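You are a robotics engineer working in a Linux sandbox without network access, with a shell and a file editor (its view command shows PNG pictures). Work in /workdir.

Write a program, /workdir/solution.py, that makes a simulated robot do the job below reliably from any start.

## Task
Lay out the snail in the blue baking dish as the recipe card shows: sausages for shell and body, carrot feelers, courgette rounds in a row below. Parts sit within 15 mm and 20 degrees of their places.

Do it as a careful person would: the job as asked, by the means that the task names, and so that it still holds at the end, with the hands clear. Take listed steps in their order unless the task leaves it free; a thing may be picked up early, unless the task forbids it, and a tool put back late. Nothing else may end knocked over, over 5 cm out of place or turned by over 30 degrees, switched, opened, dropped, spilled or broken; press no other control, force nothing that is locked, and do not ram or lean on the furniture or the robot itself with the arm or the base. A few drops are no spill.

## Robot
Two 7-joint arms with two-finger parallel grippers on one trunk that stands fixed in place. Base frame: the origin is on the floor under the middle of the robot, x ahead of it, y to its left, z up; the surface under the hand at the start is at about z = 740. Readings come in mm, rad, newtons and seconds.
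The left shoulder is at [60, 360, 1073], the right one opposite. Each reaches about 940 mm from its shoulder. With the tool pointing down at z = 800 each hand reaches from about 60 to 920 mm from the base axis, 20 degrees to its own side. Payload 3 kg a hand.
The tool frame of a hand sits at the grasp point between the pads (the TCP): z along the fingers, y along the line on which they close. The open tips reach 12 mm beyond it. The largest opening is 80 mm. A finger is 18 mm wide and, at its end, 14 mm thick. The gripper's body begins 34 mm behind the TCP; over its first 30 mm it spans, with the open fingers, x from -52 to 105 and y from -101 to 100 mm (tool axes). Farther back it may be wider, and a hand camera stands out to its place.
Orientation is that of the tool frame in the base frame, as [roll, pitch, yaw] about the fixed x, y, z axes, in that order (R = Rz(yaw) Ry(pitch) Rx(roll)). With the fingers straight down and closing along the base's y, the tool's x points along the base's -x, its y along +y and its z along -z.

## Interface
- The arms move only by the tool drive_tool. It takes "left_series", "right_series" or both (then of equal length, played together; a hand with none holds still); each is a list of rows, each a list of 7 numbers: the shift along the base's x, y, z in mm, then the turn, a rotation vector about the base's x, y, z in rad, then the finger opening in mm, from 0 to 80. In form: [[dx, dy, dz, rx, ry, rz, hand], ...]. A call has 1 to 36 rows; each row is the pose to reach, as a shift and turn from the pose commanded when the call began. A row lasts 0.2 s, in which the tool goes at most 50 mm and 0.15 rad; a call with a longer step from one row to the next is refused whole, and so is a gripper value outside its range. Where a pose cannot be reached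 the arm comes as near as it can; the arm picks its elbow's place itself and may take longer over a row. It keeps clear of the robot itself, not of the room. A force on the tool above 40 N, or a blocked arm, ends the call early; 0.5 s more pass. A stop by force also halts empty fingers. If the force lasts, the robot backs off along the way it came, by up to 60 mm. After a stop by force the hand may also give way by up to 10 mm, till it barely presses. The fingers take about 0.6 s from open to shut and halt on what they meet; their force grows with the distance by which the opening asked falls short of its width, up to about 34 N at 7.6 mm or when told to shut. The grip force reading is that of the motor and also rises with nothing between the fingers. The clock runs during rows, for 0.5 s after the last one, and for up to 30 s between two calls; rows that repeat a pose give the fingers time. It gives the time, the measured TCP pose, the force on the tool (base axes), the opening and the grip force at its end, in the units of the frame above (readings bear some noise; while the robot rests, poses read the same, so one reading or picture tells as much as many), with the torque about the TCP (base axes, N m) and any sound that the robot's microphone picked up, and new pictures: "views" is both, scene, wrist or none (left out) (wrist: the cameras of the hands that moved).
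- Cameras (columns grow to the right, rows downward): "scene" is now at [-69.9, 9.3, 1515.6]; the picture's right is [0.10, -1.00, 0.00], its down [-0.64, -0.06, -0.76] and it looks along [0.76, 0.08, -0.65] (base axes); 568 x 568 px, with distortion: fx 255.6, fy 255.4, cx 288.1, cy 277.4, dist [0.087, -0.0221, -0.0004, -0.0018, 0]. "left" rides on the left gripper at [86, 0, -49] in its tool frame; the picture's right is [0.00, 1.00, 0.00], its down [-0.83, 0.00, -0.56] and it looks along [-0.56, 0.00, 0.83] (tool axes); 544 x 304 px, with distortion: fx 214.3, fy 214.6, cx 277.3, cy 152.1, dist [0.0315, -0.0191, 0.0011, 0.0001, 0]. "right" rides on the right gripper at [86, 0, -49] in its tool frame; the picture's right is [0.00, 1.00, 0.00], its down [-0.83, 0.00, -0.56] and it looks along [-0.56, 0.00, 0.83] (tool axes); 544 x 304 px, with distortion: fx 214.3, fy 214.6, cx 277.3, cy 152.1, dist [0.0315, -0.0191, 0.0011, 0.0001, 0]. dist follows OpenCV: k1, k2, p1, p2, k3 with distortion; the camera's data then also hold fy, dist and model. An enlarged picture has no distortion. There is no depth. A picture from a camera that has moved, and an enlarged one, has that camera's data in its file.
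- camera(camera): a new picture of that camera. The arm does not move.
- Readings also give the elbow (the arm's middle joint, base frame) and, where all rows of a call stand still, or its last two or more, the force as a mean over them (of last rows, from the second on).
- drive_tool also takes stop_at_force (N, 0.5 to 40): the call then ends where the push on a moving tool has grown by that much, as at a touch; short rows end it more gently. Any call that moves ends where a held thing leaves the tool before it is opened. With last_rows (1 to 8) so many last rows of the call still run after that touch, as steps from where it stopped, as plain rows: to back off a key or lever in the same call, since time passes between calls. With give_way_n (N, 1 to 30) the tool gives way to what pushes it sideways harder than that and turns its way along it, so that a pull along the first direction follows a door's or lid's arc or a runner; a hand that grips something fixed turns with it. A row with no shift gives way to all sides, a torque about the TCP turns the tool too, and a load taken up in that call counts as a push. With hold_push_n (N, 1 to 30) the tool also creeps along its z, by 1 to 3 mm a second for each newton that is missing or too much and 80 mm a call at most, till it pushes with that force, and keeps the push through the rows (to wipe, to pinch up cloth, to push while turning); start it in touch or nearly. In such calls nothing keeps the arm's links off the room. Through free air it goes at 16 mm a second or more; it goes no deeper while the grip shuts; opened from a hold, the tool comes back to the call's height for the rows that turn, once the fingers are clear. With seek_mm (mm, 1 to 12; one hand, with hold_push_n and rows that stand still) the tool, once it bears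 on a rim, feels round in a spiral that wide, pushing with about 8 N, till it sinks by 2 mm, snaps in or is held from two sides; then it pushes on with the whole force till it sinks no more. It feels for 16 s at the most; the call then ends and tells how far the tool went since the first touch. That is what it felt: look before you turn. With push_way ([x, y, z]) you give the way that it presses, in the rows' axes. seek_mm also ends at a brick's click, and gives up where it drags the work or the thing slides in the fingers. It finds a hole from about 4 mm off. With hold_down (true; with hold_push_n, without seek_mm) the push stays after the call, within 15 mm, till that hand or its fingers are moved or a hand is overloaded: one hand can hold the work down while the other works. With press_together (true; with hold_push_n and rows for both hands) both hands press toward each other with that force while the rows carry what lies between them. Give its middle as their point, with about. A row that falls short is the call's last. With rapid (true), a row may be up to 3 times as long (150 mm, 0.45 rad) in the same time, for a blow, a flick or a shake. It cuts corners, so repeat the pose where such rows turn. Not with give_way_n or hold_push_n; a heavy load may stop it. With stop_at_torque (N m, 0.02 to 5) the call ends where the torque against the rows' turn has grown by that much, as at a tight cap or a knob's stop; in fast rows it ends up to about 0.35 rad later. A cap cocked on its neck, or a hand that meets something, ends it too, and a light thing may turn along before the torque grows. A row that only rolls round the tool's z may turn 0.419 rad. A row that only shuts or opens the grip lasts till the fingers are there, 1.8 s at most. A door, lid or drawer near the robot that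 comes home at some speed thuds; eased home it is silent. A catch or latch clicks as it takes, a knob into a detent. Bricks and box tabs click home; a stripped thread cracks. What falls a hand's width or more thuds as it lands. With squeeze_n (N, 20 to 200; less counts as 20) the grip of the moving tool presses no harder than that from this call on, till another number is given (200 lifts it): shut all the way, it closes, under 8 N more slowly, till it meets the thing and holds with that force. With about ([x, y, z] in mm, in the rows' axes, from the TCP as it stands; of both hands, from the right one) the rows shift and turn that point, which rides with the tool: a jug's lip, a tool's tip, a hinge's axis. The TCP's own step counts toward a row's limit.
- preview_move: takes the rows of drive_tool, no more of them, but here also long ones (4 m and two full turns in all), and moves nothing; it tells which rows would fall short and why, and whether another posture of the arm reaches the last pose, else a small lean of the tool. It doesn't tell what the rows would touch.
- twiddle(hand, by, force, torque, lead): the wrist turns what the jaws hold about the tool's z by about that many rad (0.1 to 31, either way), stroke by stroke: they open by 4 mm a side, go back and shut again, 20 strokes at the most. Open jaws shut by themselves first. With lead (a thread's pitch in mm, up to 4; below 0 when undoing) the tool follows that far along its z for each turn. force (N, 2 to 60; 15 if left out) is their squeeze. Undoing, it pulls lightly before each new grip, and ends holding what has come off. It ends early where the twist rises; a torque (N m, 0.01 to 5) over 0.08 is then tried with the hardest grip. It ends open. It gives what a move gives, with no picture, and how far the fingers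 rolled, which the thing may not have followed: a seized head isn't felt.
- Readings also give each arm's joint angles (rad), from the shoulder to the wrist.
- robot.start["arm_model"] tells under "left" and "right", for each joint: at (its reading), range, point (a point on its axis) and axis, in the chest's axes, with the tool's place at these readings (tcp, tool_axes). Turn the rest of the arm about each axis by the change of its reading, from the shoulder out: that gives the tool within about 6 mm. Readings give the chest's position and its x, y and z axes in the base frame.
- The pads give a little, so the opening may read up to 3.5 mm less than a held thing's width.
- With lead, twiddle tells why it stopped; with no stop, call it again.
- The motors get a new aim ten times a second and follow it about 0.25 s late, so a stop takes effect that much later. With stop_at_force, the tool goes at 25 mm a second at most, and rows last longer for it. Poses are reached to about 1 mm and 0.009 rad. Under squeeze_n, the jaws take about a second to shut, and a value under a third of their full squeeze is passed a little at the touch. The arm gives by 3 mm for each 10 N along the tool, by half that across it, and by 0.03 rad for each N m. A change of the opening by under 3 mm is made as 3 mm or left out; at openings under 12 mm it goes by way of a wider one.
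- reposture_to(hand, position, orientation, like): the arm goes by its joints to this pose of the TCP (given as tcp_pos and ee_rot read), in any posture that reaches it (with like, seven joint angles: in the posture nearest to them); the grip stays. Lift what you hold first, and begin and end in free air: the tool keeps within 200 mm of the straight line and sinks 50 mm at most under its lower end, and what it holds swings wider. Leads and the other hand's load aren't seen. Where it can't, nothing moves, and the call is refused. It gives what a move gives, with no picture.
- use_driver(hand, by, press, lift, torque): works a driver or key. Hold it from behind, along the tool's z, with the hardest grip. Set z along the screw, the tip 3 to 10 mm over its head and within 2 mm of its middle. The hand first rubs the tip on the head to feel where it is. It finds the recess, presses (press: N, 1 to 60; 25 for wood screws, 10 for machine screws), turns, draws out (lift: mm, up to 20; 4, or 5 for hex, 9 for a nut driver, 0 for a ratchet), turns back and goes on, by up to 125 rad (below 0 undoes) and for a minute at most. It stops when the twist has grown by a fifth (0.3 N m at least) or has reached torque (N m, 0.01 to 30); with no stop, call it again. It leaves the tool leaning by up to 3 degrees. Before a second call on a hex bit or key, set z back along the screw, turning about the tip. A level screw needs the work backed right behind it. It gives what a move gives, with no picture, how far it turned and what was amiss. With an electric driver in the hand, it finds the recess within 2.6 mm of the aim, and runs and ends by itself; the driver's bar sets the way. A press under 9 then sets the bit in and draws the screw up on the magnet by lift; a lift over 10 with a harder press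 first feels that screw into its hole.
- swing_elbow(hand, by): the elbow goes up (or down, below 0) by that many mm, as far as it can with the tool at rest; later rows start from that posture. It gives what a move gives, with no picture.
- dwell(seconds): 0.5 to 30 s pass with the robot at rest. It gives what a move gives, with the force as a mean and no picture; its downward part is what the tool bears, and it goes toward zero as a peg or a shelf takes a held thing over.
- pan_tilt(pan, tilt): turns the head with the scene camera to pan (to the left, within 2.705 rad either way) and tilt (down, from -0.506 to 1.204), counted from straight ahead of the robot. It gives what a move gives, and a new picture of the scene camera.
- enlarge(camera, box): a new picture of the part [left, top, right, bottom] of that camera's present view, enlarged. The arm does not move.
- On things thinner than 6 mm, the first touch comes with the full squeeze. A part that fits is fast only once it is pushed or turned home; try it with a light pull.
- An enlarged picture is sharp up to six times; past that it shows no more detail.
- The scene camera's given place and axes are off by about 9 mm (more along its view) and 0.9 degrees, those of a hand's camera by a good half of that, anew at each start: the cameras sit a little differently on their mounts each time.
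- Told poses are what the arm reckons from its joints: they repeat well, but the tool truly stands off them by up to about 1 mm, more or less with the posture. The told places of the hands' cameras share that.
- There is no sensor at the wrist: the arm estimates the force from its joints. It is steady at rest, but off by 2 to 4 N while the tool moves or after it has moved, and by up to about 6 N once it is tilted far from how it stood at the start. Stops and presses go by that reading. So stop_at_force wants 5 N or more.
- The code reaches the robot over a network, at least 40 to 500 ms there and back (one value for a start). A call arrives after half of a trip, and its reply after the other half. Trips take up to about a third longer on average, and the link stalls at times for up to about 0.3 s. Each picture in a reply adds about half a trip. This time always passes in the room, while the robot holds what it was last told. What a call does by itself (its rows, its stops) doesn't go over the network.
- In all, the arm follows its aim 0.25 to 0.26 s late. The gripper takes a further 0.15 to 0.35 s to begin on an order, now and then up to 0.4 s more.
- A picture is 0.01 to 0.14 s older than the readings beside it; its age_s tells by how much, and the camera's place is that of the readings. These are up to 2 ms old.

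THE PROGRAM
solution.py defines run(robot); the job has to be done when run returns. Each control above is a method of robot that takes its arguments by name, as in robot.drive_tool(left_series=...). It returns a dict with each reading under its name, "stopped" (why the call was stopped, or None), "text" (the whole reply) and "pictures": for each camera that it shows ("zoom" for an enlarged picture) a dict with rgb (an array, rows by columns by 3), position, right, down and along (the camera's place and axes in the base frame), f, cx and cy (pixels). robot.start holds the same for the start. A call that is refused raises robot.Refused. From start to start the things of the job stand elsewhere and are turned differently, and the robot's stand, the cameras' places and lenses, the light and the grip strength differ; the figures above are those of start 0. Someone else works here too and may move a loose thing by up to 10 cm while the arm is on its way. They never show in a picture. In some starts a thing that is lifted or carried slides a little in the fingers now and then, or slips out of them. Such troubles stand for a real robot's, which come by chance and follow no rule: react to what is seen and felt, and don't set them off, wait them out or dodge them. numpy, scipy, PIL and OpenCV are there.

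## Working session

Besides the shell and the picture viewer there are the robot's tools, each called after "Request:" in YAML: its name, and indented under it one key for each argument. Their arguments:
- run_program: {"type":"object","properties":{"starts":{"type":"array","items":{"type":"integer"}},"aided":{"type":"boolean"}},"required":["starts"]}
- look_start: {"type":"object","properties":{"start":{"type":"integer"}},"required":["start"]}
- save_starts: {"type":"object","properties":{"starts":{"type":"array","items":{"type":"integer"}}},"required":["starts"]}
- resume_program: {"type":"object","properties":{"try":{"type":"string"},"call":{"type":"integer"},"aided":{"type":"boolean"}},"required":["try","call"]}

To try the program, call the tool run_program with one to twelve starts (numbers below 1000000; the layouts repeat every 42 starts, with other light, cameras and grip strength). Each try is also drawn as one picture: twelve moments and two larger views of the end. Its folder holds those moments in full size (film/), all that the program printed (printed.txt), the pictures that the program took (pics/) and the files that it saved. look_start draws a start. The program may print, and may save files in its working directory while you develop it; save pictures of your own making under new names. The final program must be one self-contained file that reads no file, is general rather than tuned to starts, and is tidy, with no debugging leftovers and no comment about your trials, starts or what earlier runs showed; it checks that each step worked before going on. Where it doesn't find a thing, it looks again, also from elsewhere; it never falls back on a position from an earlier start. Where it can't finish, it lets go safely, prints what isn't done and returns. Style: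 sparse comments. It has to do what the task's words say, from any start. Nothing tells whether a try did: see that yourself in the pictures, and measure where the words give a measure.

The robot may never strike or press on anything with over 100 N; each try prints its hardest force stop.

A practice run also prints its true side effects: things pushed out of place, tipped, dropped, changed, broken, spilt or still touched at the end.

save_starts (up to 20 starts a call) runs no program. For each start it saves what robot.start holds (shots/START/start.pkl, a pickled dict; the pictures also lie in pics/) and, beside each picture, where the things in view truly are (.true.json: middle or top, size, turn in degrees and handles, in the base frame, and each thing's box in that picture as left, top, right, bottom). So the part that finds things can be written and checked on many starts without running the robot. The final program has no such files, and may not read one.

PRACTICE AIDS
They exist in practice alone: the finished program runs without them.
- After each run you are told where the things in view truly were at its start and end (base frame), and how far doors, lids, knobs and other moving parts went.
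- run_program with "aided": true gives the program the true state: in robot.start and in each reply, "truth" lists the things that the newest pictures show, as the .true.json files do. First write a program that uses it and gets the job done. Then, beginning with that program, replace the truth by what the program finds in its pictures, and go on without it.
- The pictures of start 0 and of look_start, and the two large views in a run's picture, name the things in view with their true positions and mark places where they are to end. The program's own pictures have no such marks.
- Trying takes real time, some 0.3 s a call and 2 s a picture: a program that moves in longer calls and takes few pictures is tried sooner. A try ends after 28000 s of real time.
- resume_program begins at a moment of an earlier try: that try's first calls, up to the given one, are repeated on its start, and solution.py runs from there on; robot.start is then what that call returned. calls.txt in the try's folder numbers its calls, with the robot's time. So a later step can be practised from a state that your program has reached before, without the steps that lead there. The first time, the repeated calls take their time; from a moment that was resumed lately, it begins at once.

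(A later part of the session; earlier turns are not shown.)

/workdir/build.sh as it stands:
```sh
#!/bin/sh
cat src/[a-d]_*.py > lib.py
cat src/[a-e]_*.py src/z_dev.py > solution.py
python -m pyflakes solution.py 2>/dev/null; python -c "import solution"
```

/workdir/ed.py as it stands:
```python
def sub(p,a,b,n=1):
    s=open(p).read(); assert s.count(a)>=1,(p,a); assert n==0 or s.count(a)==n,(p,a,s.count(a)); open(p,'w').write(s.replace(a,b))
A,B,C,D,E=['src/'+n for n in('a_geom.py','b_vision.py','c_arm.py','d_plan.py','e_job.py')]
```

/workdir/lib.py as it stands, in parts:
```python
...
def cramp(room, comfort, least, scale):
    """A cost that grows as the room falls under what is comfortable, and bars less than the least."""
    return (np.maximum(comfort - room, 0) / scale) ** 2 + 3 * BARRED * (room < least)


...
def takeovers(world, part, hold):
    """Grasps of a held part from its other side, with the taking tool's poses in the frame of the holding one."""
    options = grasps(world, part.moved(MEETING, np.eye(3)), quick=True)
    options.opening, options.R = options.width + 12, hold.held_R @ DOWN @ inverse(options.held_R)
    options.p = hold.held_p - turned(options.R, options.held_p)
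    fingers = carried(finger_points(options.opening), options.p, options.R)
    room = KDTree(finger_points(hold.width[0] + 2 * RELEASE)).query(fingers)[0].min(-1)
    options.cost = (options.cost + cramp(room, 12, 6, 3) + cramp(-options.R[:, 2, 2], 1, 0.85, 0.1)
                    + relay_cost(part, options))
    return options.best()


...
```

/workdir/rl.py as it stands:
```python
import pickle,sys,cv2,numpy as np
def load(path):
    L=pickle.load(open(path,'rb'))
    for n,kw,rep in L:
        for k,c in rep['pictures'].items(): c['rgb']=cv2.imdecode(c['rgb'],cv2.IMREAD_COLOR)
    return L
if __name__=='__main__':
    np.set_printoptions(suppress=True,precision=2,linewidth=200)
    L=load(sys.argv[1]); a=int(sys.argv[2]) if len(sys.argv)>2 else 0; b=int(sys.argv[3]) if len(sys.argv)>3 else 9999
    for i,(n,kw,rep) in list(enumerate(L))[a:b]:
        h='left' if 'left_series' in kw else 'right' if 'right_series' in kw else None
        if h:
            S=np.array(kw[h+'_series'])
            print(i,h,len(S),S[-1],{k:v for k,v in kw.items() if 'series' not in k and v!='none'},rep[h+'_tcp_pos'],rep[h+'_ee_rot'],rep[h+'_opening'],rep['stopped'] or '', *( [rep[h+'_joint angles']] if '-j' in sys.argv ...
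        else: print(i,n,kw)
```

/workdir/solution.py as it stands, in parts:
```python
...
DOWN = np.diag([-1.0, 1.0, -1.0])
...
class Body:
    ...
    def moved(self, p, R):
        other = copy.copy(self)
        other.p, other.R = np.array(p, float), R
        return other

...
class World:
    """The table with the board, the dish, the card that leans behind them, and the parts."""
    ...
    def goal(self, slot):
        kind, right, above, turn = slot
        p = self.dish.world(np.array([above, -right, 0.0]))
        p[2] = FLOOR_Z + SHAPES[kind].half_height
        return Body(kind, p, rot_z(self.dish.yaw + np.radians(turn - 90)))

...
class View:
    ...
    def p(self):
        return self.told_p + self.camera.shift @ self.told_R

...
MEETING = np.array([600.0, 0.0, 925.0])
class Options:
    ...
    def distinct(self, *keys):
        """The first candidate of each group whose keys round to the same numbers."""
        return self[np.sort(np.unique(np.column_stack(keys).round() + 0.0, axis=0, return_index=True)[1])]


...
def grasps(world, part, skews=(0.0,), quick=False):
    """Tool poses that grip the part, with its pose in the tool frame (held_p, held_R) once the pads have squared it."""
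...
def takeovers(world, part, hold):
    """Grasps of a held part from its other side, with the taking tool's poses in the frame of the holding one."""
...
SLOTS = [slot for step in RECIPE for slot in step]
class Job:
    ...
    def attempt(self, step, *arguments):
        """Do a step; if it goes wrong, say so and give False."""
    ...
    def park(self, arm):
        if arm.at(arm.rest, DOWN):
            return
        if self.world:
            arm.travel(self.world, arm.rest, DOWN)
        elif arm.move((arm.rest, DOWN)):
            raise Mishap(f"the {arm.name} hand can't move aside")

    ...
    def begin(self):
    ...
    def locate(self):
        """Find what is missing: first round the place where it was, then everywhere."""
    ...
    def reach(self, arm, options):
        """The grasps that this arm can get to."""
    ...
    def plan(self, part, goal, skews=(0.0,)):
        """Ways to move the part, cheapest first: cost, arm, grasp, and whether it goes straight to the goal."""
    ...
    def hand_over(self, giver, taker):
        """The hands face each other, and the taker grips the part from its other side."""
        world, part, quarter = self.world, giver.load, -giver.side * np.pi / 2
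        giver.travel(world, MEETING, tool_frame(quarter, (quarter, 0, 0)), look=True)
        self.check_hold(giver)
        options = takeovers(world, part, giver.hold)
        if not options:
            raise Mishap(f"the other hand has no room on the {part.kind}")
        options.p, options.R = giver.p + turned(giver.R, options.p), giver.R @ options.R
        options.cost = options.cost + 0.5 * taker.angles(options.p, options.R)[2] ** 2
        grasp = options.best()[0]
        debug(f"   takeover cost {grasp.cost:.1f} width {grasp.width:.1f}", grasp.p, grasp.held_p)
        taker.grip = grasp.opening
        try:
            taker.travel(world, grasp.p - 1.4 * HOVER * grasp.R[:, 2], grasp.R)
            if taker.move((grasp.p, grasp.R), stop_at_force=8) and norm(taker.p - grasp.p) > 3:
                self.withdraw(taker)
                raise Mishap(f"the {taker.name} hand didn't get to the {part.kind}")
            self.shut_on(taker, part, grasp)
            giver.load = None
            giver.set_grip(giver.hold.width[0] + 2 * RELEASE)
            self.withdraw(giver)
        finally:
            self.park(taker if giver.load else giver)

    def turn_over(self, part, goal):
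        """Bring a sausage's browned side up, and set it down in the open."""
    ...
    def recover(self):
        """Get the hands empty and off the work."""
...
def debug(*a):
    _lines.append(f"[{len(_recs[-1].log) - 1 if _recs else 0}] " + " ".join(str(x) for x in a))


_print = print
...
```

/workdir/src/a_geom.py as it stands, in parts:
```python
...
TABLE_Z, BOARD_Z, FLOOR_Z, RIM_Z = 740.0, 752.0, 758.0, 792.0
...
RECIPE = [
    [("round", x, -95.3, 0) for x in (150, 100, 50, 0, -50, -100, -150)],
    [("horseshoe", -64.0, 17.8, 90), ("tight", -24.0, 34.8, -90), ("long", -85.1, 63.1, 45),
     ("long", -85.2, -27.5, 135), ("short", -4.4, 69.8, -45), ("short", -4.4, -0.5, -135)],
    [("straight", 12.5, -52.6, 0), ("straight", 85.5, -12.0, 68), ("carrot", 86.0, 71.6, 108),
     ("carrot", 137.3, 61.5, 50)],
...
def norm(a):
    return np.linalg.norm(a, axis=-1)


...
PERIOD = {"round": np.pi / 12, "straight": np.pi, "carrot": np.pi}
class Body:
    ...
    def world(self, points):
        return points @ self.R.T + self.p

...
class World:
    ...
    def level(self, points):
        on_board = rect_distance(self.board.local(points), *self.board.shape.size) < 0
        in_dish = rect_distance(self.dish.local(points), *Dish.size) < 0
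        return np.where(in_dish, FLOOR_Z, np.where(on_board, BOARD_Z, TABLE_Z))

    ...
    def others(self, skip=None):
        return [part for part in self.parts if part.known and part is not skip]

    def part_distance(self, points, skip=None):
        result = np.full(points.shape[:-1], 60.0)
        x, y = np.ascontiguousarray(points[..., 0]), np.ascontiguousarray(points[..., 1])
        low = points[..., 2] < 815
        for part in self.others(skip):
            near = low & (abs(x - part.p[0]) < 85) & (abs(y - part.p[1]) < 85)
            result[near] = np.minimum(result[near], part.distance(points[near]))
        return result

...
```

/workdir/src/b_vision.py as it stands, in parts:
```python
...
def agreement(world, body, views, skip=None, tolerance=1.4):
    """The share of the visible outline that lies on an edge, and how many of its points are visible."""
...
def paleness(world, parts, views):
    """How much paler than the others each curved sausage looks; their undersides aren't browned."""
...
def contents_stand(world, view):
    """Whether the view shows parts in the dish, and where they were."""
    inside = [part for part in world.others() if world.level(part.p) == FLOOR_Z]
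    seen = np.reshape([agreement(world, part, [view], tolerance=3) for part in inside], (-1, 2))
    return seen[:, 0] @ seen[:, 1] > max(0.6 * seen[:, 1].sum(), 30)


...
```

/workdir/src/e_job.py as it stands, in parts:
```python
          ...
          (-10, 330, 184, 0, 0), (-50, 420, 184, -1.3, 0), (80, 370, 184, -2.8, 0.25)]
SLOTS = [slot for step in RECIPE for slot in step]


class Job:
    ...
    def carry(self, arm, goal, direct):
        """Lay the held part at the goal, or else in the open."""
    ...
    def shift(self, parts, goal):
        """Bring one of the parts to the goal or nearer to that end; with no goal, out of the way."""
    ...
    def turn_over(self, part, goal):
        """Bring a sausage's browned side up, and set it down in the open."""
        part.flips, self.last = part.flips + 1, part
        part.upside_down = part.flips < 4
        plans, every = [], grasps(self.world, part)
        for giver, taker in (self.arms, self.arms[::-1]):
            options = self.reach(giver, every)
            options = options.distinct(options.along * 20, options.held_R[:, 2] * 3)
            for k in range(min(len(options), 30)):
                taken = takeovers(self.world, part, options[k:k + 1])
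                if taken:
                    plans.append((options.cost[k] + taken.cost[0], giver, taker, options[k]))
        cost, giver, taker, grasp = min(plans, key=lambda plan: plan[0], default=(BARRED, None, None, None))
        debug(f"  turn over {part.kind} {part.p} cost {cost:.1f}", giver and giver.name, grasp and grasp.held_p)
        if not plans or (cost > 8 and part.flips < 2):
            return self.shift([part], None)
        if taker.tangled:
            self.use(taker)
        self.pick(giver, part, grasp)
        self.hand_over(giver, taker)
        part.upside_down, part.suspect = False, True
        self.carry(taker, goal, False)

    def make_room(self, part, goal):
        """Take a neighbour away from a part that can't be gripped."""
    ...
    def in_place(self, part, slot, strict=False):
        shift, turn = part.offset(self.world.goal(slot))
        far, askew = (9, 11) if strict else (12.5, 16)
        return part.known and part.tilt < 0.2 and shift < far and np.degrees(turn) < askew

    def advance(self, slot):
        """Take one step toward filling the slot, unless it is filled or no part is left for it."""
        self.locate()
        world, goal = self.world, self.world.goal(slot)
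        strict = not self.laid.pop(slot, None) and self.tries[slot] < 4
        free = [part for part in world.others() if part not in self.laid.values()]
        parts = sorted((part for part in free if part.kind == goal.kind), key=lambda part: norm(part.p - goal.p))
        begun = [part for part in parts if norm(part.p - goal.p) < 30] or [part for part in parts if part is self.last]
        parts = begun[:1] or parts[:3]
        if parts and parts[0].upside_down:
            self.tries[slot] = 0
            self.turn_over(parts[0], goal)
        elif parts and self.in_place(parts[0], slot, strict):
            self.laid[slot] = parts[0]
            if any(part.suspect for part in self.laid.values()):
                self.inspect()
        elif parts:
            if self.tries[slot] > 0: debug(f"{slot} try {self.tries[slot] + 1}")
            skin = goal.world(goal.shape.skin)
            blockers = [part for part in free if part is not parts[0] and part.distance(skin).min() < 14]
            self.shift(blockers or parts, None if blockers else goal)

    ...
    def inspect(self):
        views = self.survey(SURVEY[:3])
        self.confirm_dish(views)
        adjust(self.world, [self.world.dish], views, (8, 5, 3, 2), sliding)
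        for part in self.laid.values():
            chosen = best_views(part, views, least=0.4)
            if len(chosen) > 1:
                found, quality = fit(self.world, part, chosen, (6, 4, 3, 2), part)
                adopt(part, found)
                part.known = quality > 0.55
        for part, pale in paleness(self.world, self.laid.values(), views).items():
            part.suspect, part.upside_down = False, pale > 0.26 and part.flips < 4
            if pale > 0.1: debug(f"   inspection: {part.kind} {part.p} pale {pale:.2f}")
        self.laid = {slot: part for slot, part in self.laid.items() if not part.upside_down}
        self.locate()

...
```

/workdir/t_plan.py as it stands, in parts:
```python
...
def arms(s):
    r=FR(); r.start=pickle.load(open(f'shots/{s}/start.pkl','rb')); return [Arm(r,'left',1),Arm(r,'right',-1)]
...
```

```bash
cd /workdir; export OMP_NUM_THREADS=1; cat > t_flip2.py <<'EOF'
import pickle,time,numpy as np,solution as S
from solution import *
class Rb:
    Refused=KeyError
    start=pickle.load(open('shots/0/start.pkl','rb'))
for k in (7,8,9,11):
    job=Job(Rb); w=job.world=World(720,120,0)
    for a in job.arms: a.p,a.R=a.rest,DOWN
    part=w.parts[k]; g=w.goal((part.kind,105,25,SLOTS[k][3])); part.p,part.R,part.known=g.p,g.R,True
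    every=grasps(w,part)
    o=grasps(w, part.moved(MEETING, np.eye(3)), quick=True)
    S._print(part.kind,len(every),len(o))
    options=job.reach(job.arms[1],every); options = options.distinct(options.along * 20, options.held_R[:, 2] * 3)
    S._print(len(options))
    for j in range(0,min(len(options),30),3):
        t=takeovers(w,part,options[j:j+1])
        S._print('  ',round(options.cost[j],1),options.held_p[j],options.along[j],len(t),t.cost[:1])
EOF
python t_flip2.py
```

```text
horseshoe 584 338
56
   0.4 [ -9.3 -14.    5.9] [ 0.9  0.4 -0. ] 0 []
   0.5 [  0.  -12.2   5.9] [ 1. -0.  0.] 0 []
   0.6 [  9.  -14.    5.7] [ 0.9 -0.4  0. ] 0 []
   0.8 [  0.  -12.2   7.9] [ 1. -0.  0.] 0 []
   0.9 [ -9.  -14.   10.1] [ 0.9  0.4 -0. ] 0 []
   1.1 [13.  16.3 11.1] [ 0.8  0.6 -0. ] 0 []
   1.3 [-8.2 14.   5.1] [ 0.9 -0.4  0. ] 0 []
   1.7 [-7.6 14.   4.1] [ 0.9 -0.4  0. ] 0 []
   2.1 [-14.   19.3  -0.4] [ 0.7 -0.7  0. ] 0 []
   2.3 [ 16.1 -19.2   4.7] [ 0.7 -0.7  0. ] 0 []
tight 71 52
6
   0.3 [-0.   1.9  5.9] [1. 0. 0.] 18 [1.4]
   4.5 [-0.   1.9 11.8] [1. 0. 0.] 18 [1.4]
long 607 338
60
   0.5 [-18.4  -9.    5.9] [ 1.   0.3 -0. ] 66 [1.1]
   0.6 [ 0.  -6.3  5.9] [ 1. -0.  0.] 16 [4.3]
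   0.6 [-6.  -6.6  9.4] [ 1.   0.1 -0. ] 26 [2.]
   0.7 [-17.9  -9.   12.4] [ 1.   0.3 -0. ] 58 [1.1]
   0.9 [-29.9 -13.7   5.9] [ 0.9  0.5 -0. ] 102 [0.7]
   1.1 [-18.4   9.    5.9] [ 1.  -0.3  0. ] 66 [1.1]
   1.4 [-17.9   9.    3.4] [ 1.  -0.3  0. ] 52 [1.1]
   1.5 [-35.3 -16.9   5.9] [ 0.8  0.5 -0. ] 120 [0.7]
   1.7 [10.1  7.5 16.5] [ 1.   0.2 -0. ] 36 [2.]
   1.8 [26.4 13.7 23.4] [ 0.9  0.5 -0. ] 76 [1.]
short 544 338
51
   0.3 [-4.3  4.   5.9] [ 1.  -0.1  0. ] 0 []
   0.4 [0.  3.9 5.9] [ 1. -0.  0.] 0 []
   0.9 [-20.8   8.4   5.9] [ 0.9 -0.4  0. ] 12 [4.7]
   1.0 [ 8.3 -4.6 10. ] [ 1.  -0.2  0. ] 0 []
   1.2 [16.3 -6.8 12. ] [ 0.9 -0.3  0. ] 0 []
   1.5 [-24.7  10.4   5.9] [ 0.9 -0.5  0. ] 28 [2.8]
   2.0 [-4.2 -4.   6.9] [ 1.   0.1 -0. ] 0 []
   2.7 [20.4 -8.3 15. ] [ 0.9 -0.4  0. ] 14 [4.5]
   3.2 [-24.2  10.3  15.8] [ 0.9 -0.5  0. ] 30 [2.7]
   3.7 [-4.3  3.9 10. ] [ 1.  -0.1  0. ] 0 []
```

```bash
cd /workdir; export OMP_NUM_THREADS=1; cp -r src tmp/src_029a; python - <<'EOF'
from ed import *
sub(E,'''        begun = [part for part in parts if norm(part.p - goal.p) < 30] or [part for part in parts if part is self.last]
        parts = begun[:1] or parts[:3]
        if parts and parts[0].upside_down:
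            self.tries[slot] = 0
            self.turn_over(parts[0], goal)
        elif parts and self.in_place(parts[0], slot, strict):
''','''        begun = [part for part in parts if norm(part.p - goal.p) < 30] or [part for part in parts if part is self.last]
        parts = begun[:1] or [part for part in parts if not part.suspect][:3] or parts[:1]
        aside = world.goal((goal.kind, *ASIDE, slot[3]))
        if parts and parts[0].upside_down:
            self.tries[slot] = 0
            self.turn_over(parts[0], aside)
        elif parts and parts[0].suspect and any(part.kind not in PERIOD for part in self.laid.values()):
            if world.level(parts[0].p) != FLOOR_Z:
                return self.shift(parts, aside)
            self.tries[slot], parts[0].suspect = 0, False
            self.inspect()
        elif parts and self.in_place(parts[0], slot, strict):
''')
sub(E,'''        for part, pale in paleness(self.world, self.laid.values(), views).items():
''','''        for part, pale in paleness(self.world, self.world.contents(), views).items():
''')
sub(E,'''        for part in self.laid.values():
            chosen = best_views''','''        for part in self.world.contents():
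            chosen = best_views''')
sub(E,'''SLOTS = [slot for step in RECIPE for slot in step]
''','''SLOTS = [slot for step in RECIPE for slot in step]
ASIDE = (105.0, 25.0)  # right of the shell: where a pale sausage is compared with the laid ones, in the same light
''')
sub(E,'''        self.carry(taker, goal, False)

    def make_room''','''        self.carry(taker, goal, True)

    def make_room''')
sub(E,'''"""Bring a sausage's browned side up, and set it down in the open."""''','''"""Bring a sausage's browned side up, and set it down at the goal or in the open."""''')
sub(A,'''    def part_distance(self, points, skip=None):''','''    def contents(self):
        return [part for part in self.others() if self.level(part.p) == FLOOR_Z]

    def part_distance(self, points, skip=None):''')
sub(B,'''    inside = [part for part in world.others() if world.level(part.p) == FLOOR_Z]
    seen = np.reshape([agreement(world, part, [view], tolerance=3) for part in inside], (-1, 2))
''','''    seen = np.reshape([agreement(world, part, [view], tolerance=3) for part in world.contents()], (-1, 2))
''')
sub(D,'cramp(room, 12, 6, 3)','cramp(room, 12, 3.5, 3)')
EOF
./build.sh; sed -i 's/range(0,min(len(options),30),3)/range(0,min(len(options),56),5)/' t_flip2.py; python t_flip2.py | head -14
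```

```text
horseshoe 584 338
56
   0.4 [ -9.3 -14.    5.9] [ 0.9  0.4 -0. ] 4 [9.6]
   0.6 [-17.1 -19.3   5.9] [ 0.7  0.7 -0. ] 4 [8.6]
   0.8 [  4.6 -12.6   6.8] [ 1.  -0.2  0. ] 0 []
   1.1 [13.  16.3 11.1] [ 0.8  0.6 -0. ] 0 []
   1.5 [-22.3 -27.2   5.9] [ 0.4  0.9 -0. ] 38 [5.1]
   2.1 [ 19.6 -22.9   4.5] [ 0.6 -0.8  0. ] 16 [7.9]
   2.7 [-18.9  22.9   3.6] [ 0.6 -0.8  0. ] 10 [8.2]
   3.6 [ -9.3 -13.7  14. ] [ 0.9  0.4 -0. ] 22 [7.4]
   4.1 [ -4.3 -12.4  14.2] [ 1.   0.2 -0. ] 12 [8.7]
   4.5 [  0.7 -11.9  15. ] [ 1. -0.  0.] 22 [7.7]
   4.9 [ 6.7 14.  19. ] [ 0.9  0.4 -0. ] 0 []
   7.6 [-21.4 -26.6   2.4] [ 0.4  0.9 -0. ] 18 [7.]
```

```bash
cd /workdir; cat > exp2.py <<'EOF'


def _run(robot):
    job = Job(robot)
    job.begin()
    for kind in ("long", "short", "tight", "horseshoe"):
        parts = [p for p in job.world.others() if p.kind == kind]
        parts.sort(key=lambda p: min([q[0] for q in job.plan(p, None)] + [99]))
        part = parts[0]
        for _ in range(2):
            part.suspect = False
            if not job.attempt(job.turn_over, part, None):
                job.recover()
                job.locate()
            if part.suspect:
                break
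    for arm in job.arms:
        job.attempt(job.park, arm)
EOF
./build.sh; cat exp2.py >> solution.py; python -c "import solution"
```

```text
(no output)
```

Request:
run_program:
  starts: [0]

```text
start 0: the program ran to its end; ended at 135 s after 31 calls; force stops 0; side effects: snail curl5 is still touched; picture: runs/030_start0/film.png
truly, at the start (base frame, mm): tight curled sausage middle [489.0, 475.0, 753.0], turned 84.0 degrees; horseshoe sausage middle [740.0, 325.0, 761.0], turned 0.0 degrees; short curved sausage middle [467.0, 315.0, 753.0], turned 172.0 degrees; short curved sausage middle [795.0, 480.0, 761.0], turned 120.0 degrees; long curved sausage middle [720.0, 453.0, 761.0], turned -104.0 degrees; long curved sausage middle [554.0, 397.0, 761.0], turned 28.0 degrees; straight sausage middle [549.0, -256.0, 761.0], turned -130.0 degrees; straight sausage middle [740.0, -322.0, 761.0], turned 0.0 degrees; carrot stick middle [698.0, -373.0, 754.0], turned 127.0 degrees; carrot stick middle [837.0, -218.0, 758.0], turned 41.0 degrees; courgette round middle [773.0, -173.0, 759.0], turned -42.0 degrees; courgette round middle [634.0, -295.0, 759.0], turned 100.0 degrees; courgette round middle [678.0, -170.0, 759.0], turned 95.0 degrees; courgette round middle [828.0, -332.0, 759.0], turned 49.0 degrees; courgette round middle [605.0, -175.0, 759.0], turned 110.0 degrees; courgette round middle [603.0, -372.0, 754.0], turned -147.0 degrees
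truly, at the end (base frame, mm): tight curled sausage middle [489.0, 475.0, 753.0], turned 84.0 degrees; horseshoe sausage middle [740.0, 325.0, 761.0], turned 0.0 degrees; short curved sausage middle [467.0, 315.0, 753.0], turned 172.0 degrees; short curved sausage middle [795.0, 480.0, 761.0], turned 120.0 degrees; long curved sausage middle [720.0, 453.0, 761.0], turned -104.0 degrees; long curved sausage middle [591.0, -3.0, 899.0], turned 1.0 degrees; straight sausage middle [549.0, -256.0, 761.0], turned -130.0 degrees; straight sausage middle [740.0, -322.0, 761.0], turned 0.0 degrees; carrot stick middle [698.0, -373.0, 754.0], turned 127.0 degrees; courgette round middle [634.0, -295.0, 759.0], turned 100.0 degrees; courgette round middle [678.0, -170.0, 759.0], turned 95.0 degrees; courgette round middle [605.0, -175.0, 759.0], turned 110.0 degrees; courgette round middle [603.0, -372.0, 754.0], turned -147.0 degrees; courgette round middle [459.0, -191.0, 747.0], turned -1.0 degrees; blue baking dish middle [670.0, 70.0, 772.0], turned -90.0 degrees; white prep board middle [670.0, 70.0, 746.0], turned -90.0 degrees
Traceback (most recent call last):
  File "solution.py", line 1741, in run
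    _run(rec)
    ~~~~^^^^^
  File "solution.py", line 1759, in _run
    if not job.attempt(job.turn_over, part, None):
           ~~~~~~~~~~~^^^^^^^^^^^^^^^^^^^^^^^^^^^
  File "solution.py", line 1218, in attempt
    step(*arguments)
    ~~~~^^^^^^^^^^^^
  File "solution.py", line 1561, in turn_over
    self.carry(taker, goal, True)
    ~~~~~~~~~~^^^^^^^^^^^^^^^^^^^
  File "solution.py", line 1443, in carry
    aims = direct and layings(world, arm, part, goal, hold, disc(8, 2), 50)
                      ~~~~~~~^^^^^^^^^^^^^^^^^^^^^^^^^^^^^^^^^^^^^^^^^^^^^^
  File "solution.py", line 1060, in layings
    options.to_R = rot_z(turn) @ goal.R @ inverse(options.held_R)
                                 ^^^^^^
AttributeError: 'NoneType' object has no attribute 'R'
```

```bash
cd /workdir; cat runs/030_start0/debug.txt | head -8; python rl.py runs/030_start0/log.pkl 17 40 -j
```

```text
[19]    survey: short [794.8 479.8 761. ] pale 0.15
[19]   turn over long [553.8 397.2 761. ] cost 1.4 left [ 24.3 -11.1   5.9]
[25]    takeover cost 1.1 width 19.2 [581.1 -13.1 876.7] [-23.6  11.1   2. ]
[31] !! Traceback (most recent call last):
  File "solution.py", line 1741, in run
    _run(rec)
    ~~~~^^^^^
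  File "solution.py", line 1759, in _run
17 right 7 [190.   -39.94 -29.94   0.05  -0.19  -0.16  80.  ] {'views': 'wrist'} [681.6, -244.4, 929.7] [3.138, -0.002, -2.957] 80.0  [0.024, 0.419, 0.173, 1.881, -0.089, 0.85, 0.054]
18 right 12 [-39.88 -89.88   0.09  -0.    -0.     1.16  80.  ] {'views': 'wrist'} [641.5, -333.9, 930.4] [-3.14, 0.002, -1.797] 80.0  [-0.253, 0.291, 0.307, 2.087, -0.122, 0.777, -1.215]
19 right 18 [130.15  49.97  -0.12  -0.17  -0.22   1.55  80.  ] {'views': 'wrist'} [772.4, -283.8, 930.2] [-3.056, -0.234, -0.244] 80.0  [-0.335, 0.62, 0.501, 1.716, -0.445, 0.658, -2.532]
20 right 23 [-144.46 -218.96   63.39    0.33    0.14   -2.28   80.  ] {} [627.9, -502.9, 993.8] [-3.117, 0.043, -2.543] 80.0  [-0.414, 0.175, 0.168, 2.068, -0.016, 0.853, -0.836]
21 right 7 [-37.73 -57.1   16.45   0.01   0.05  -0.6   80.  ] {} [589.9, -560.1, 1009.5] [-3.142, 0.0, -3.14] 80.0  [-0.433, 0.12, 0.073, 2.082, -0.01, 0.939, -0.354]
22 left 9 [ -13.21 -149.48 -193.1    -0.      0.      0.1    33.25] {'views': 'wrist'} [576.6, 410.5, 817.0] [3.136, -0.002, -3.044] 33.5  [-0.187, 0.379, 0.082, 2.325, -0.084, 0.442, 0.061]
23 left 3 [  0.22  -0.16 -50.03  -0.    -0.    -0.    33.25] {'stop_at_force': 8} [577.4, 410.2, 767.3] [3.136, -0.002, -3.044] 33.5  [-0.169, 0.51, 0.061, 2.292, -0.101, 0.344, 0.077]
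24 left 1 [-0.12  0.05 -0.12 -0.   -0.   -0.    0.  ] {'squeeze_n': 20} [577.1, 410.3, 766.8] [-3.138, -0.002, -3.044] 17.9  [-0.183, 0.511, 0.072, 2.292, -0.093, 0.342, 0.065]
25 left 33 [  22.96 -410.35  158.13   -1.16   -1.28   -1.28    0.  ] {'views': 'wrist'} [599.9, 0.5, 924.7] [-0.105, 1.571, -1.676] 17.4  [-0.791, 1.428, 1.309, 2.051, 0.719, 0.443, -2.33]
26 right 24 [   2.96  479.05 -121.07    1.38   -0.43    0.79   31.25] {} [593.0, -80.8, 888.8] [1.812, 0.768, -2.798] 31.7  [-0.361, 0.728, 0.585, 1.969, 1.201, 1.148, -1.731]
27 right 4 [-11.84  67.87 -12.11  -0.     0.    -0.    31.25] {'stop_at_force': 8} [581.4, -13.1, 876.4] [1.814, 0.768, -2.798] 31.7  [-0.265, 0.787, 0.63, 1.939, 1.274, 1.037, -1.754]
28 right 1 [-0.09  0.01  0.08  0.    0.   -0.    0.  ] {'squeeze_n': 20} [581.4, -13.0, 876.6] [1.815, 0.768, -2.796] 17.3  [-0.265, 0.785, 0.63, 1.941, 1.274, 1.035, -1.754]
29 left 1 [ 0.03 -0.15  0.09 -0.    0.    0.   27.25] {'squeeze_n': 20} [599.9, 0.6, 924.6] [1.169, 1.567, -0.401] 27.2  [-0.791, 1.428, 1.309, 2.051, 0.717, 0.442, -2.334]
30 left 4 [ 0.03 31.82 40.12  0.    0.   -0.   27.25] {'views': 'wrist'} [599.9, 31.7, 965.3] [1.363, 1.569, -0.208] 27.2  [-0.89, 1.347, 1.358, 2.119, 0.717, 0.476, -2.264]
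31 left 30 [ -9.97 528.09  44.91   1.21   1.21   1.21  27.25] {} [590.4, 559.7, 1010.7] [-3.142, -0.003, -3.142] 27.2  [-1.105, 0.168, 0.77, 2.075, -0.143, 0.953, -0.258]
```

View /workdir/runs/030_start0/film.png

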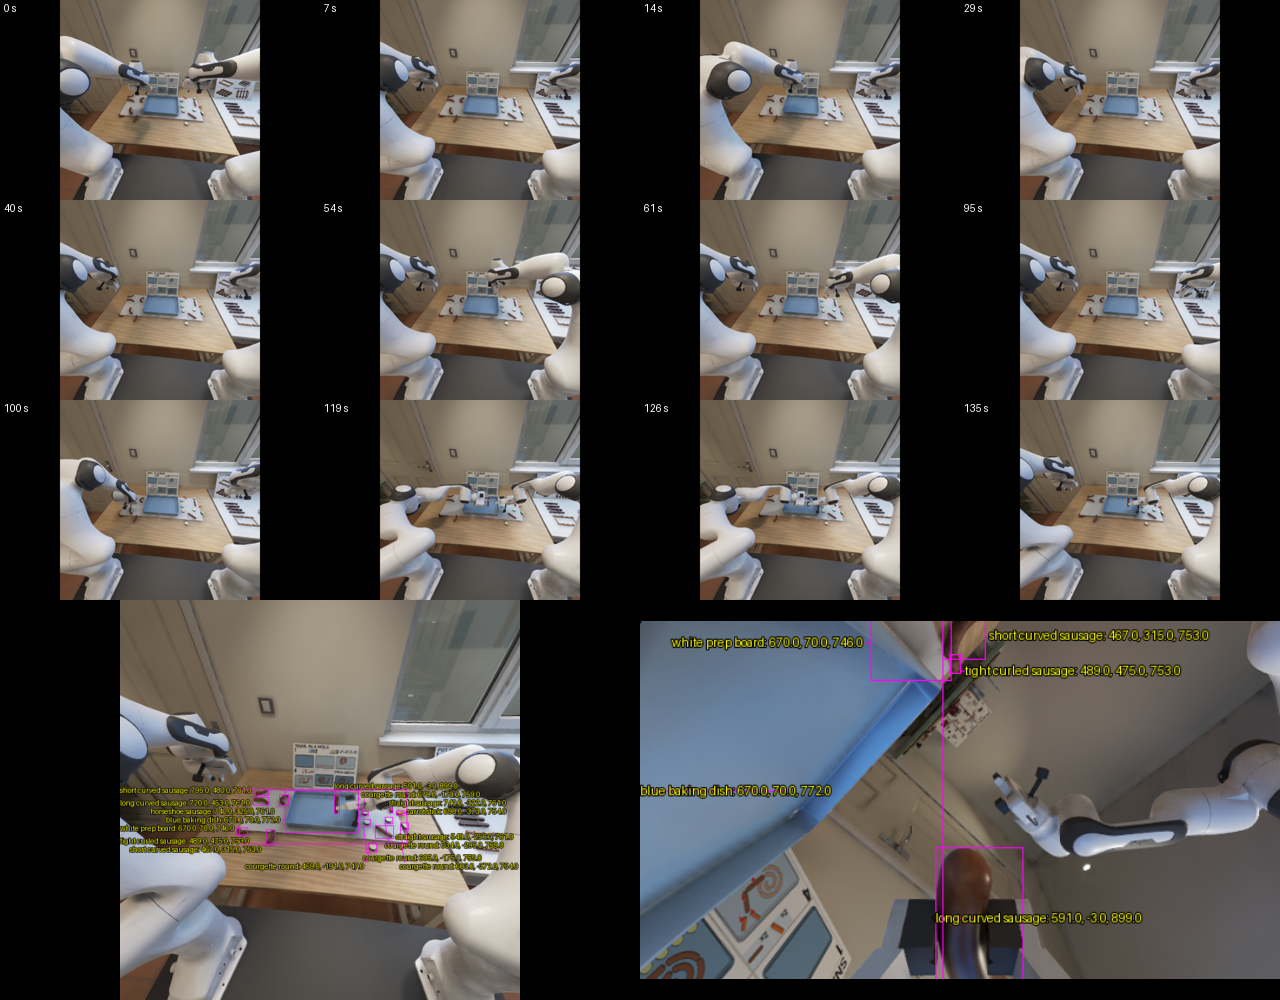

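```bash
cd /workdir; cat > exp2.py <<'EOF'


def _run(robot):
    job = Job(robot)
    job.begin()
    for kind, place in (("long", (-110, 60, 45)), ("short", (-10, 70, -45)), ("tight", (-60, -60, -90)), ("horseshoe", (105, 25, 90))):
        parts = [p for p in job.world.others() if p.kind == kind]
        parts.sort(key=lambda p: min([q[0] for q in job.plan(p, None)] + [99]))
        part = parts[0]
        for _ in range(3):
            part.suspect = False
            if not job.attempt(job.turn_over, part, job.world.goal((kind, *place))):
                job.recover()
            job.attempt(job.locate)
            if part.suspect:
                break
        debug("   now", part.p, np.degrees(part.yaw), part.known)
    job.inspect()
    for arm in job.arms:
        job.attempt(job.park, arm)
EOF
python - <<'EOF'
from ed import *
sub(E,'''            self.park(taker if giver.load else giver)
''','''            self.park(taker if giver.load else giver)
            giver.tangled = taker.tangled = True
''')
EOF
./build.sh; cat exp2.py >> solution.py; python -c "import solution"
```

```text
(no output)
```

Request:
run_program:
  starts: [0,1,4,8]

```text
start 0: the program ran to its end; ended at 569 s after 164 calls; force stops 0; side effects: none; picture: runs/031_start0/film.png
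truly, at the start (base frame, mm): tight curled sausage middle [489.0, 475.0, 753.0], turned 84.0 degrees; horseshoe sausage middle [740.0, 325.0, 761.0], turned 0.0 degrees; short curved sausage middle [467.0, 315.0, 753.0], turned 172.0 degrees; short curved sausage middle [795.0, 480.0, 761.0], turned 120.0 degrees; long curved sausage middle [720.0, 453.0, 761.0], turned -104.0 degrees; long curved sausage middle [554.0, 397.0, 761.0], turned 28.0 degrees; straight sausage middle [549.0, -256.0, 761.0], turned -130.0 degrees; straight sausage middle [740.0, -322.0, 761.0], turned 0.0 degrees; carrot stick middle [698.0, -373.0, 754.0], turned 127.0 degrees; carrot stick middle [837.0, -218.0, 758.0], turned 41.0 degrees; courgette round middle [773.0, -173.0, 759.0], turned -42.0 degrees; courgette round middle [634.0, -295.0, 759.0], turned 100.0 degrees; courgette round middle [678.0, -170.0, 759.0], turned 95.0 degrees; courgette round middle [828.0, -332.0, 759.0], turned 49.0 degrees; courgette round middle [605.0, -175.0, 759.0], turned 110.0 degrees; courgette round middle [603.0, -372.0, 754.0], turned -147.0 degrees
truly, at the end (base frame, mm): tight curled sausage middle [612.0, 391.0, 761.0], turned -88.0 degrees; horseshoe sausage middle [688.0, -32.0, 767.0], turned -174.0 degrees; short curved sausage middle [742.0, 78.0, 767.0], turned 42.0 degrees; short curved sausage middle [796.0, 479.0, 761.0], turned 119.0 degrees; long curved sausage middle [721.0, 453.0, 761.0], turned -104.0 degrees; long curved sausage middle [570.0, 448.0, 761.0], turned 24.0 degrees; straight sausage middle [549.0, -256.0, 761.0], turned -130.0 degrees; straight sausage middle [740.0, -322.0, 761.0], turned 0.0 degrees; carrot stick middle [698.0, -373.0, 754.0],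 turned 127.0 degrees; carrot stick middle [837.0, -218.0, 758.0], turned 41.0 degrees; courgette round middle [773.0, -173.0, 759.0], turned -43.0 degrees; courgette round middle [636.0, -294.0, 759.0], turned 100.0 degrees; courgette round middle [678.0, -170.0, 759.0], turned 95.0 degrees; courgette round middle [828.0, -332.0, 759.0], turned 49.0 degrees; courgette round middle [605.0, -175.0, 759.0], turned 110.0 degrees; courgette round middle [603.0, -372.0, 754.0], turned -147.0 degrees
Trouble: the fingers didn't shut on the long.
Trouble: the fingers didn't shut on the long.
Trouble: the fingers didn't shut on the long.
Trouble: something seems to have moved.
Trouble: the left hand didn't get there: stopped in row 3 (left hand): the held thing left the tool; the commanded pose is now the measured one.
Trouble: the right hand didn't get there: stopped in row 24 (right hand): the arm was blocked (hand on something outside); the commanded pose is now the measured one.

start 1: the program ran to its end; ended at 509 s after 153 calls; force stops 0; side effects: snail curl1 broken; picture: runs/031_start1/film.png
truly, at the start (base frame, mm): tight curled sausage middle [532.0, 265.0, 752.0], turned 86.0 degrees; horseshoe sausage middle [877.0, 540.0, 761.0], turned -136.0 degrees; short curved sausage middle [545.0, 379.0, 760.0], turned 24.0 degrees; short curved sausage middle [715.0, 433.0, 761.0], turned 86.0 degrees; long curved sausage middle [736.0, 556.0, 759.0], turned 101.0 degrees; long curved sausage middle [591.0, 503.0, 761.0], turned 69.0 degrees; straight sausage middle [514.0, -194.0, 749.0], turned -72.0 degrees; straight sausage middle [790.0, -272.0, 761.0], turned 0.0 degrees; carrot stick middle [901.0, -190.0, 755.0], turned 31.0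 degrees; carrot stick middle [703.0, -322.0, 746.0], turned -170.0 degrees; courgette round middle [784.0, -107.0, 759.0], turned -13.0 degrees; courgette round middle [879.0, -268.0, 759.0], turned 147.0 degrees; courgette round middle [720.0, -125.0, 759.0], turned 10.0 degrees; courgette round middle [772.0, -205.0, 759.0], turned 0.0 degrees; courgette round middle [516.0, -89.0, 747.0], turned -38.0 degrees; courgette round middle [657.0, -216.0, 759.0], turned 160.0 degrees
truly, at the end (base frame, mm): tight curled sausage middle [658.0, 189.0, 767.0], turned 2.0 degrees; horseshoe sausage middle [768.0, 76.0, 767.0], turned 101.0 degrees; short curved sausage middle [545.0, 379.0, 760.0], turned 24.0 degrees; short curved sausage middle [680.0, 157.0, 767.0], turned 25.0 degrees; long curved sausage middle [736.0, 556.0, 759.0], turned 101.0 degrees; long curved sausage middle [682.0, 57.0, 767.0], turned 81.0 degrees; straight sausage middle [514.0, -194.0, 749.0], turned -72.0 degrees; straight sausage middle [790.0, -272.0, 761.0], turned 0.0 degrees; carrot stick middle [901.0, -190.0, 755.0], turned 31.0 degrees; carrot stick middle [703.0, -322.0, 746.0], turned -170.0 degrees; courgette round middle [784.0, -107.0, 759.0], turned -13.0 degrees; courgette round middle [879.0, -268.0, 759.0], turned 147.0 degrees; courgette round middle [720.0, -125.0, 759.0], turned 10.0 degrees; courgette round middle [772.0, -205.0, 759.0], turned 0.0 degrees; courgette round middle [516.0, -89.0, 747.0], turned -38.0 degrees; courgette round middle [657.0, -216.0, 759.0], turned 160.0 degrees
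Trouble: the right hand didn't get to the short.
Trouble: the fingers didn't shut on the short.
Trouble: something seems to have moved.

start 4: the program ran to its end; ended at 376 s after 106 calls; force stops 0; side effects: none; picture: runs/031_start4/film.png
truly, at the start (base frame, mm): tight curled sausage middle [567.0, 501.0, 761.0], turned 75.0 degrees; horseshoe sausage middle [790.0, 425.0, 761.0], turned 0.0 degrees; short curved sausage middle [665.0, 435.0, 761.0], turned -32.0 degrees; short curved sausage middle [775.0, 597.0, 761.0], turned 84.0 degrees; long curved sausage middle [800.0, 502.0, 761.0], turned 0.0 degrees; long curved sausage middle [668.0, 583.0, 761.0], turned -178.0 degrees; straight sausage middle [504.0, -128.0, 749.0], turned -109.0 degrees; straight sausage middle [807.0, -254.0, 761.0], turned -149.0 degrees; carrot stick middle [911.0, -231.0, 746.0], turned 77.0 degrees; carrot stick middle [886.0, -122.0, 758.0], turned -109.0 degrees; courgette round middle [819.0, -80.0, 759.0], turned -20.0 degrees; courgette round middle [822.0, -171.0, 759.0], turned -148.0 degrees; courgette round middle [720.0, -75.0, 759.0], turned 10.0 degrees; courgette round middle [709.0, -256.0, 759.0], turned 94.0 degrees; courgette round middle [655.0, -75.0, 759.0], turned 110.0 degrees; courgette round middle [664.0, -134.0, 759.0], turned -18.0 degrees
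truly, at the end (base frame, mm): tight curled sausage middle [581.0, -152.0, 761.0], turned -60.0 degrees; horseshoe sausage middle [751.0, 61.0, 767.0], turned 180.0 degrees; short curved sausage middle [665.0, 435.0, 761.0], turned -32.0 degrees; short curved sausage middle [663.0, 45.0, 767.0], turned 27.0 degrees; long curved sausage middle [702.0, 130.0, 767.0], turned 157.0 degrees; long curved sausage middle [668.0, 583.0, 761.0], turned -178.0 degrees; straight sausage middle [504.0, -128.0, 749.0], turned -109.0 degrees; straight sausage middle [807.0, -254.0, 761.0], turned -149.0 degrees; carrot stick middle [911.0, -231.0, 746.0], turned 77.0 degrees; carrot stick middle [886.0, -122.0, 758.0], turned -109.0 degrees; courgette round middle [819.0, -80.0, 759.0], turned -20.0 degrees; courgette round middle [822.0, -171.0, 759.0], turned -148.0 degrees; courgette round middle [720.0, -75.0, 759.0], turned 10.0 degrees; courgette round middle [709.0, -256.0, 759.0], turned 94.0 degrees; courgette round middle [655.0, -75.0, 759.0], turned 110.0 degrees; courgette round middle [664.0, -134.0, 759.0], turned -18.0 degrees

start 8: the program ran to its end; ended at 422 s after 121 calls; force stops 0; side effects: none; picture: runs/031_start8/film.png
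truly, at the start (base frame, mm): tight curled sausage middle [534.0, 450.0, 761.0], turned -135.0 degrees; horseshoe sausage middle [737.0, 477.0, 761.0], turned -77.0 degrees; short curved sausage middle [446.0, 327.0, 749.0], turned -161.0 degrees; short curved sausage middle [633.0, 522.0, 761.0], turned 25.0 degrees; long curved sausage middle [853.0, 516.0, 757.0], turned 107.0 degrees; long curved sausage middle [614.0, 616.0, 754.0], turned -4.0 degrees; straight sausage middle [533.0, -202.0, 761.0], turned 91.0 degrees; straight sausage middle [714.0, -234.0, 761.0], turned 110.0 degrees; carrot stick middle [810.0, -144.0, 758.0], turned -35.0 degrees; carrot stick middle [837.0, -68.0, 758.0], turned -113.0 degrees; courgette round middle [650.0, -209.0, 759.0], turned -62.0 degrees; courgette round middle [793.0, -248.0, 759.0], turned -42.0 degrees; courgette round middle [737.0, -148.0, 759.0], turned -19.0 degrees; courgette round middle [730.0, -60.0, 759.0], turned -33.0 degrees; courgette round middle [459.0, -3.0, 747.0], turned -93.0 degrees; courgette round middle [465.0, -85.0, 747.0], turned 7.0 degrees
truly, at the end (base frame, mm): tight curled sausage middle [610.0, 229.0, 767.0], turned 1.0 degrees; horseshoe sausage middle [697.0, 66.0, 767.0], turned 179.0 degrees; short curved sausage middle [742.0, 178.0, 767.0], turned 43.0 degrees; short curved sausage middle [633.0, 522.0, 761.0], turned 25.0 degrees; long curved sausage middle [853.0, 516.0, 757.0], turned 107.0 degrees; long curved sausage middle [653.0, 129.0, 767.0], turned 103.0 degrees; straight sausage middle [533.0, -202.0, 761.0], turned 91.0 degrees; straight sausage middle [714.0, -234.0, 761.0], turned 110.0 degrees; carrot stick middle [810.0, -144.0, 758.0], turned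 -35.0 degrees; carrot stick middle [837.0, -68.0, 758.0], turned -113.0 degrees; courgette round middle [650.0, -209.0, 759.0], turned -62.0 degrees; courgette round middle [793.0, -248.0, 759.0], turned -42.0 degrees; courgette round middle [737.0, -148.0, 759.0], turned -19.0 degrees; courgette round middle [730.0, -60.0, 759.0], turned -33.0 degrees; courgette round middle [459.0, -3.0, 747.0], turned -93.0 degrees; courgette round middle [465.0, -85.0, 747.0], turned 7.0 degrees
```

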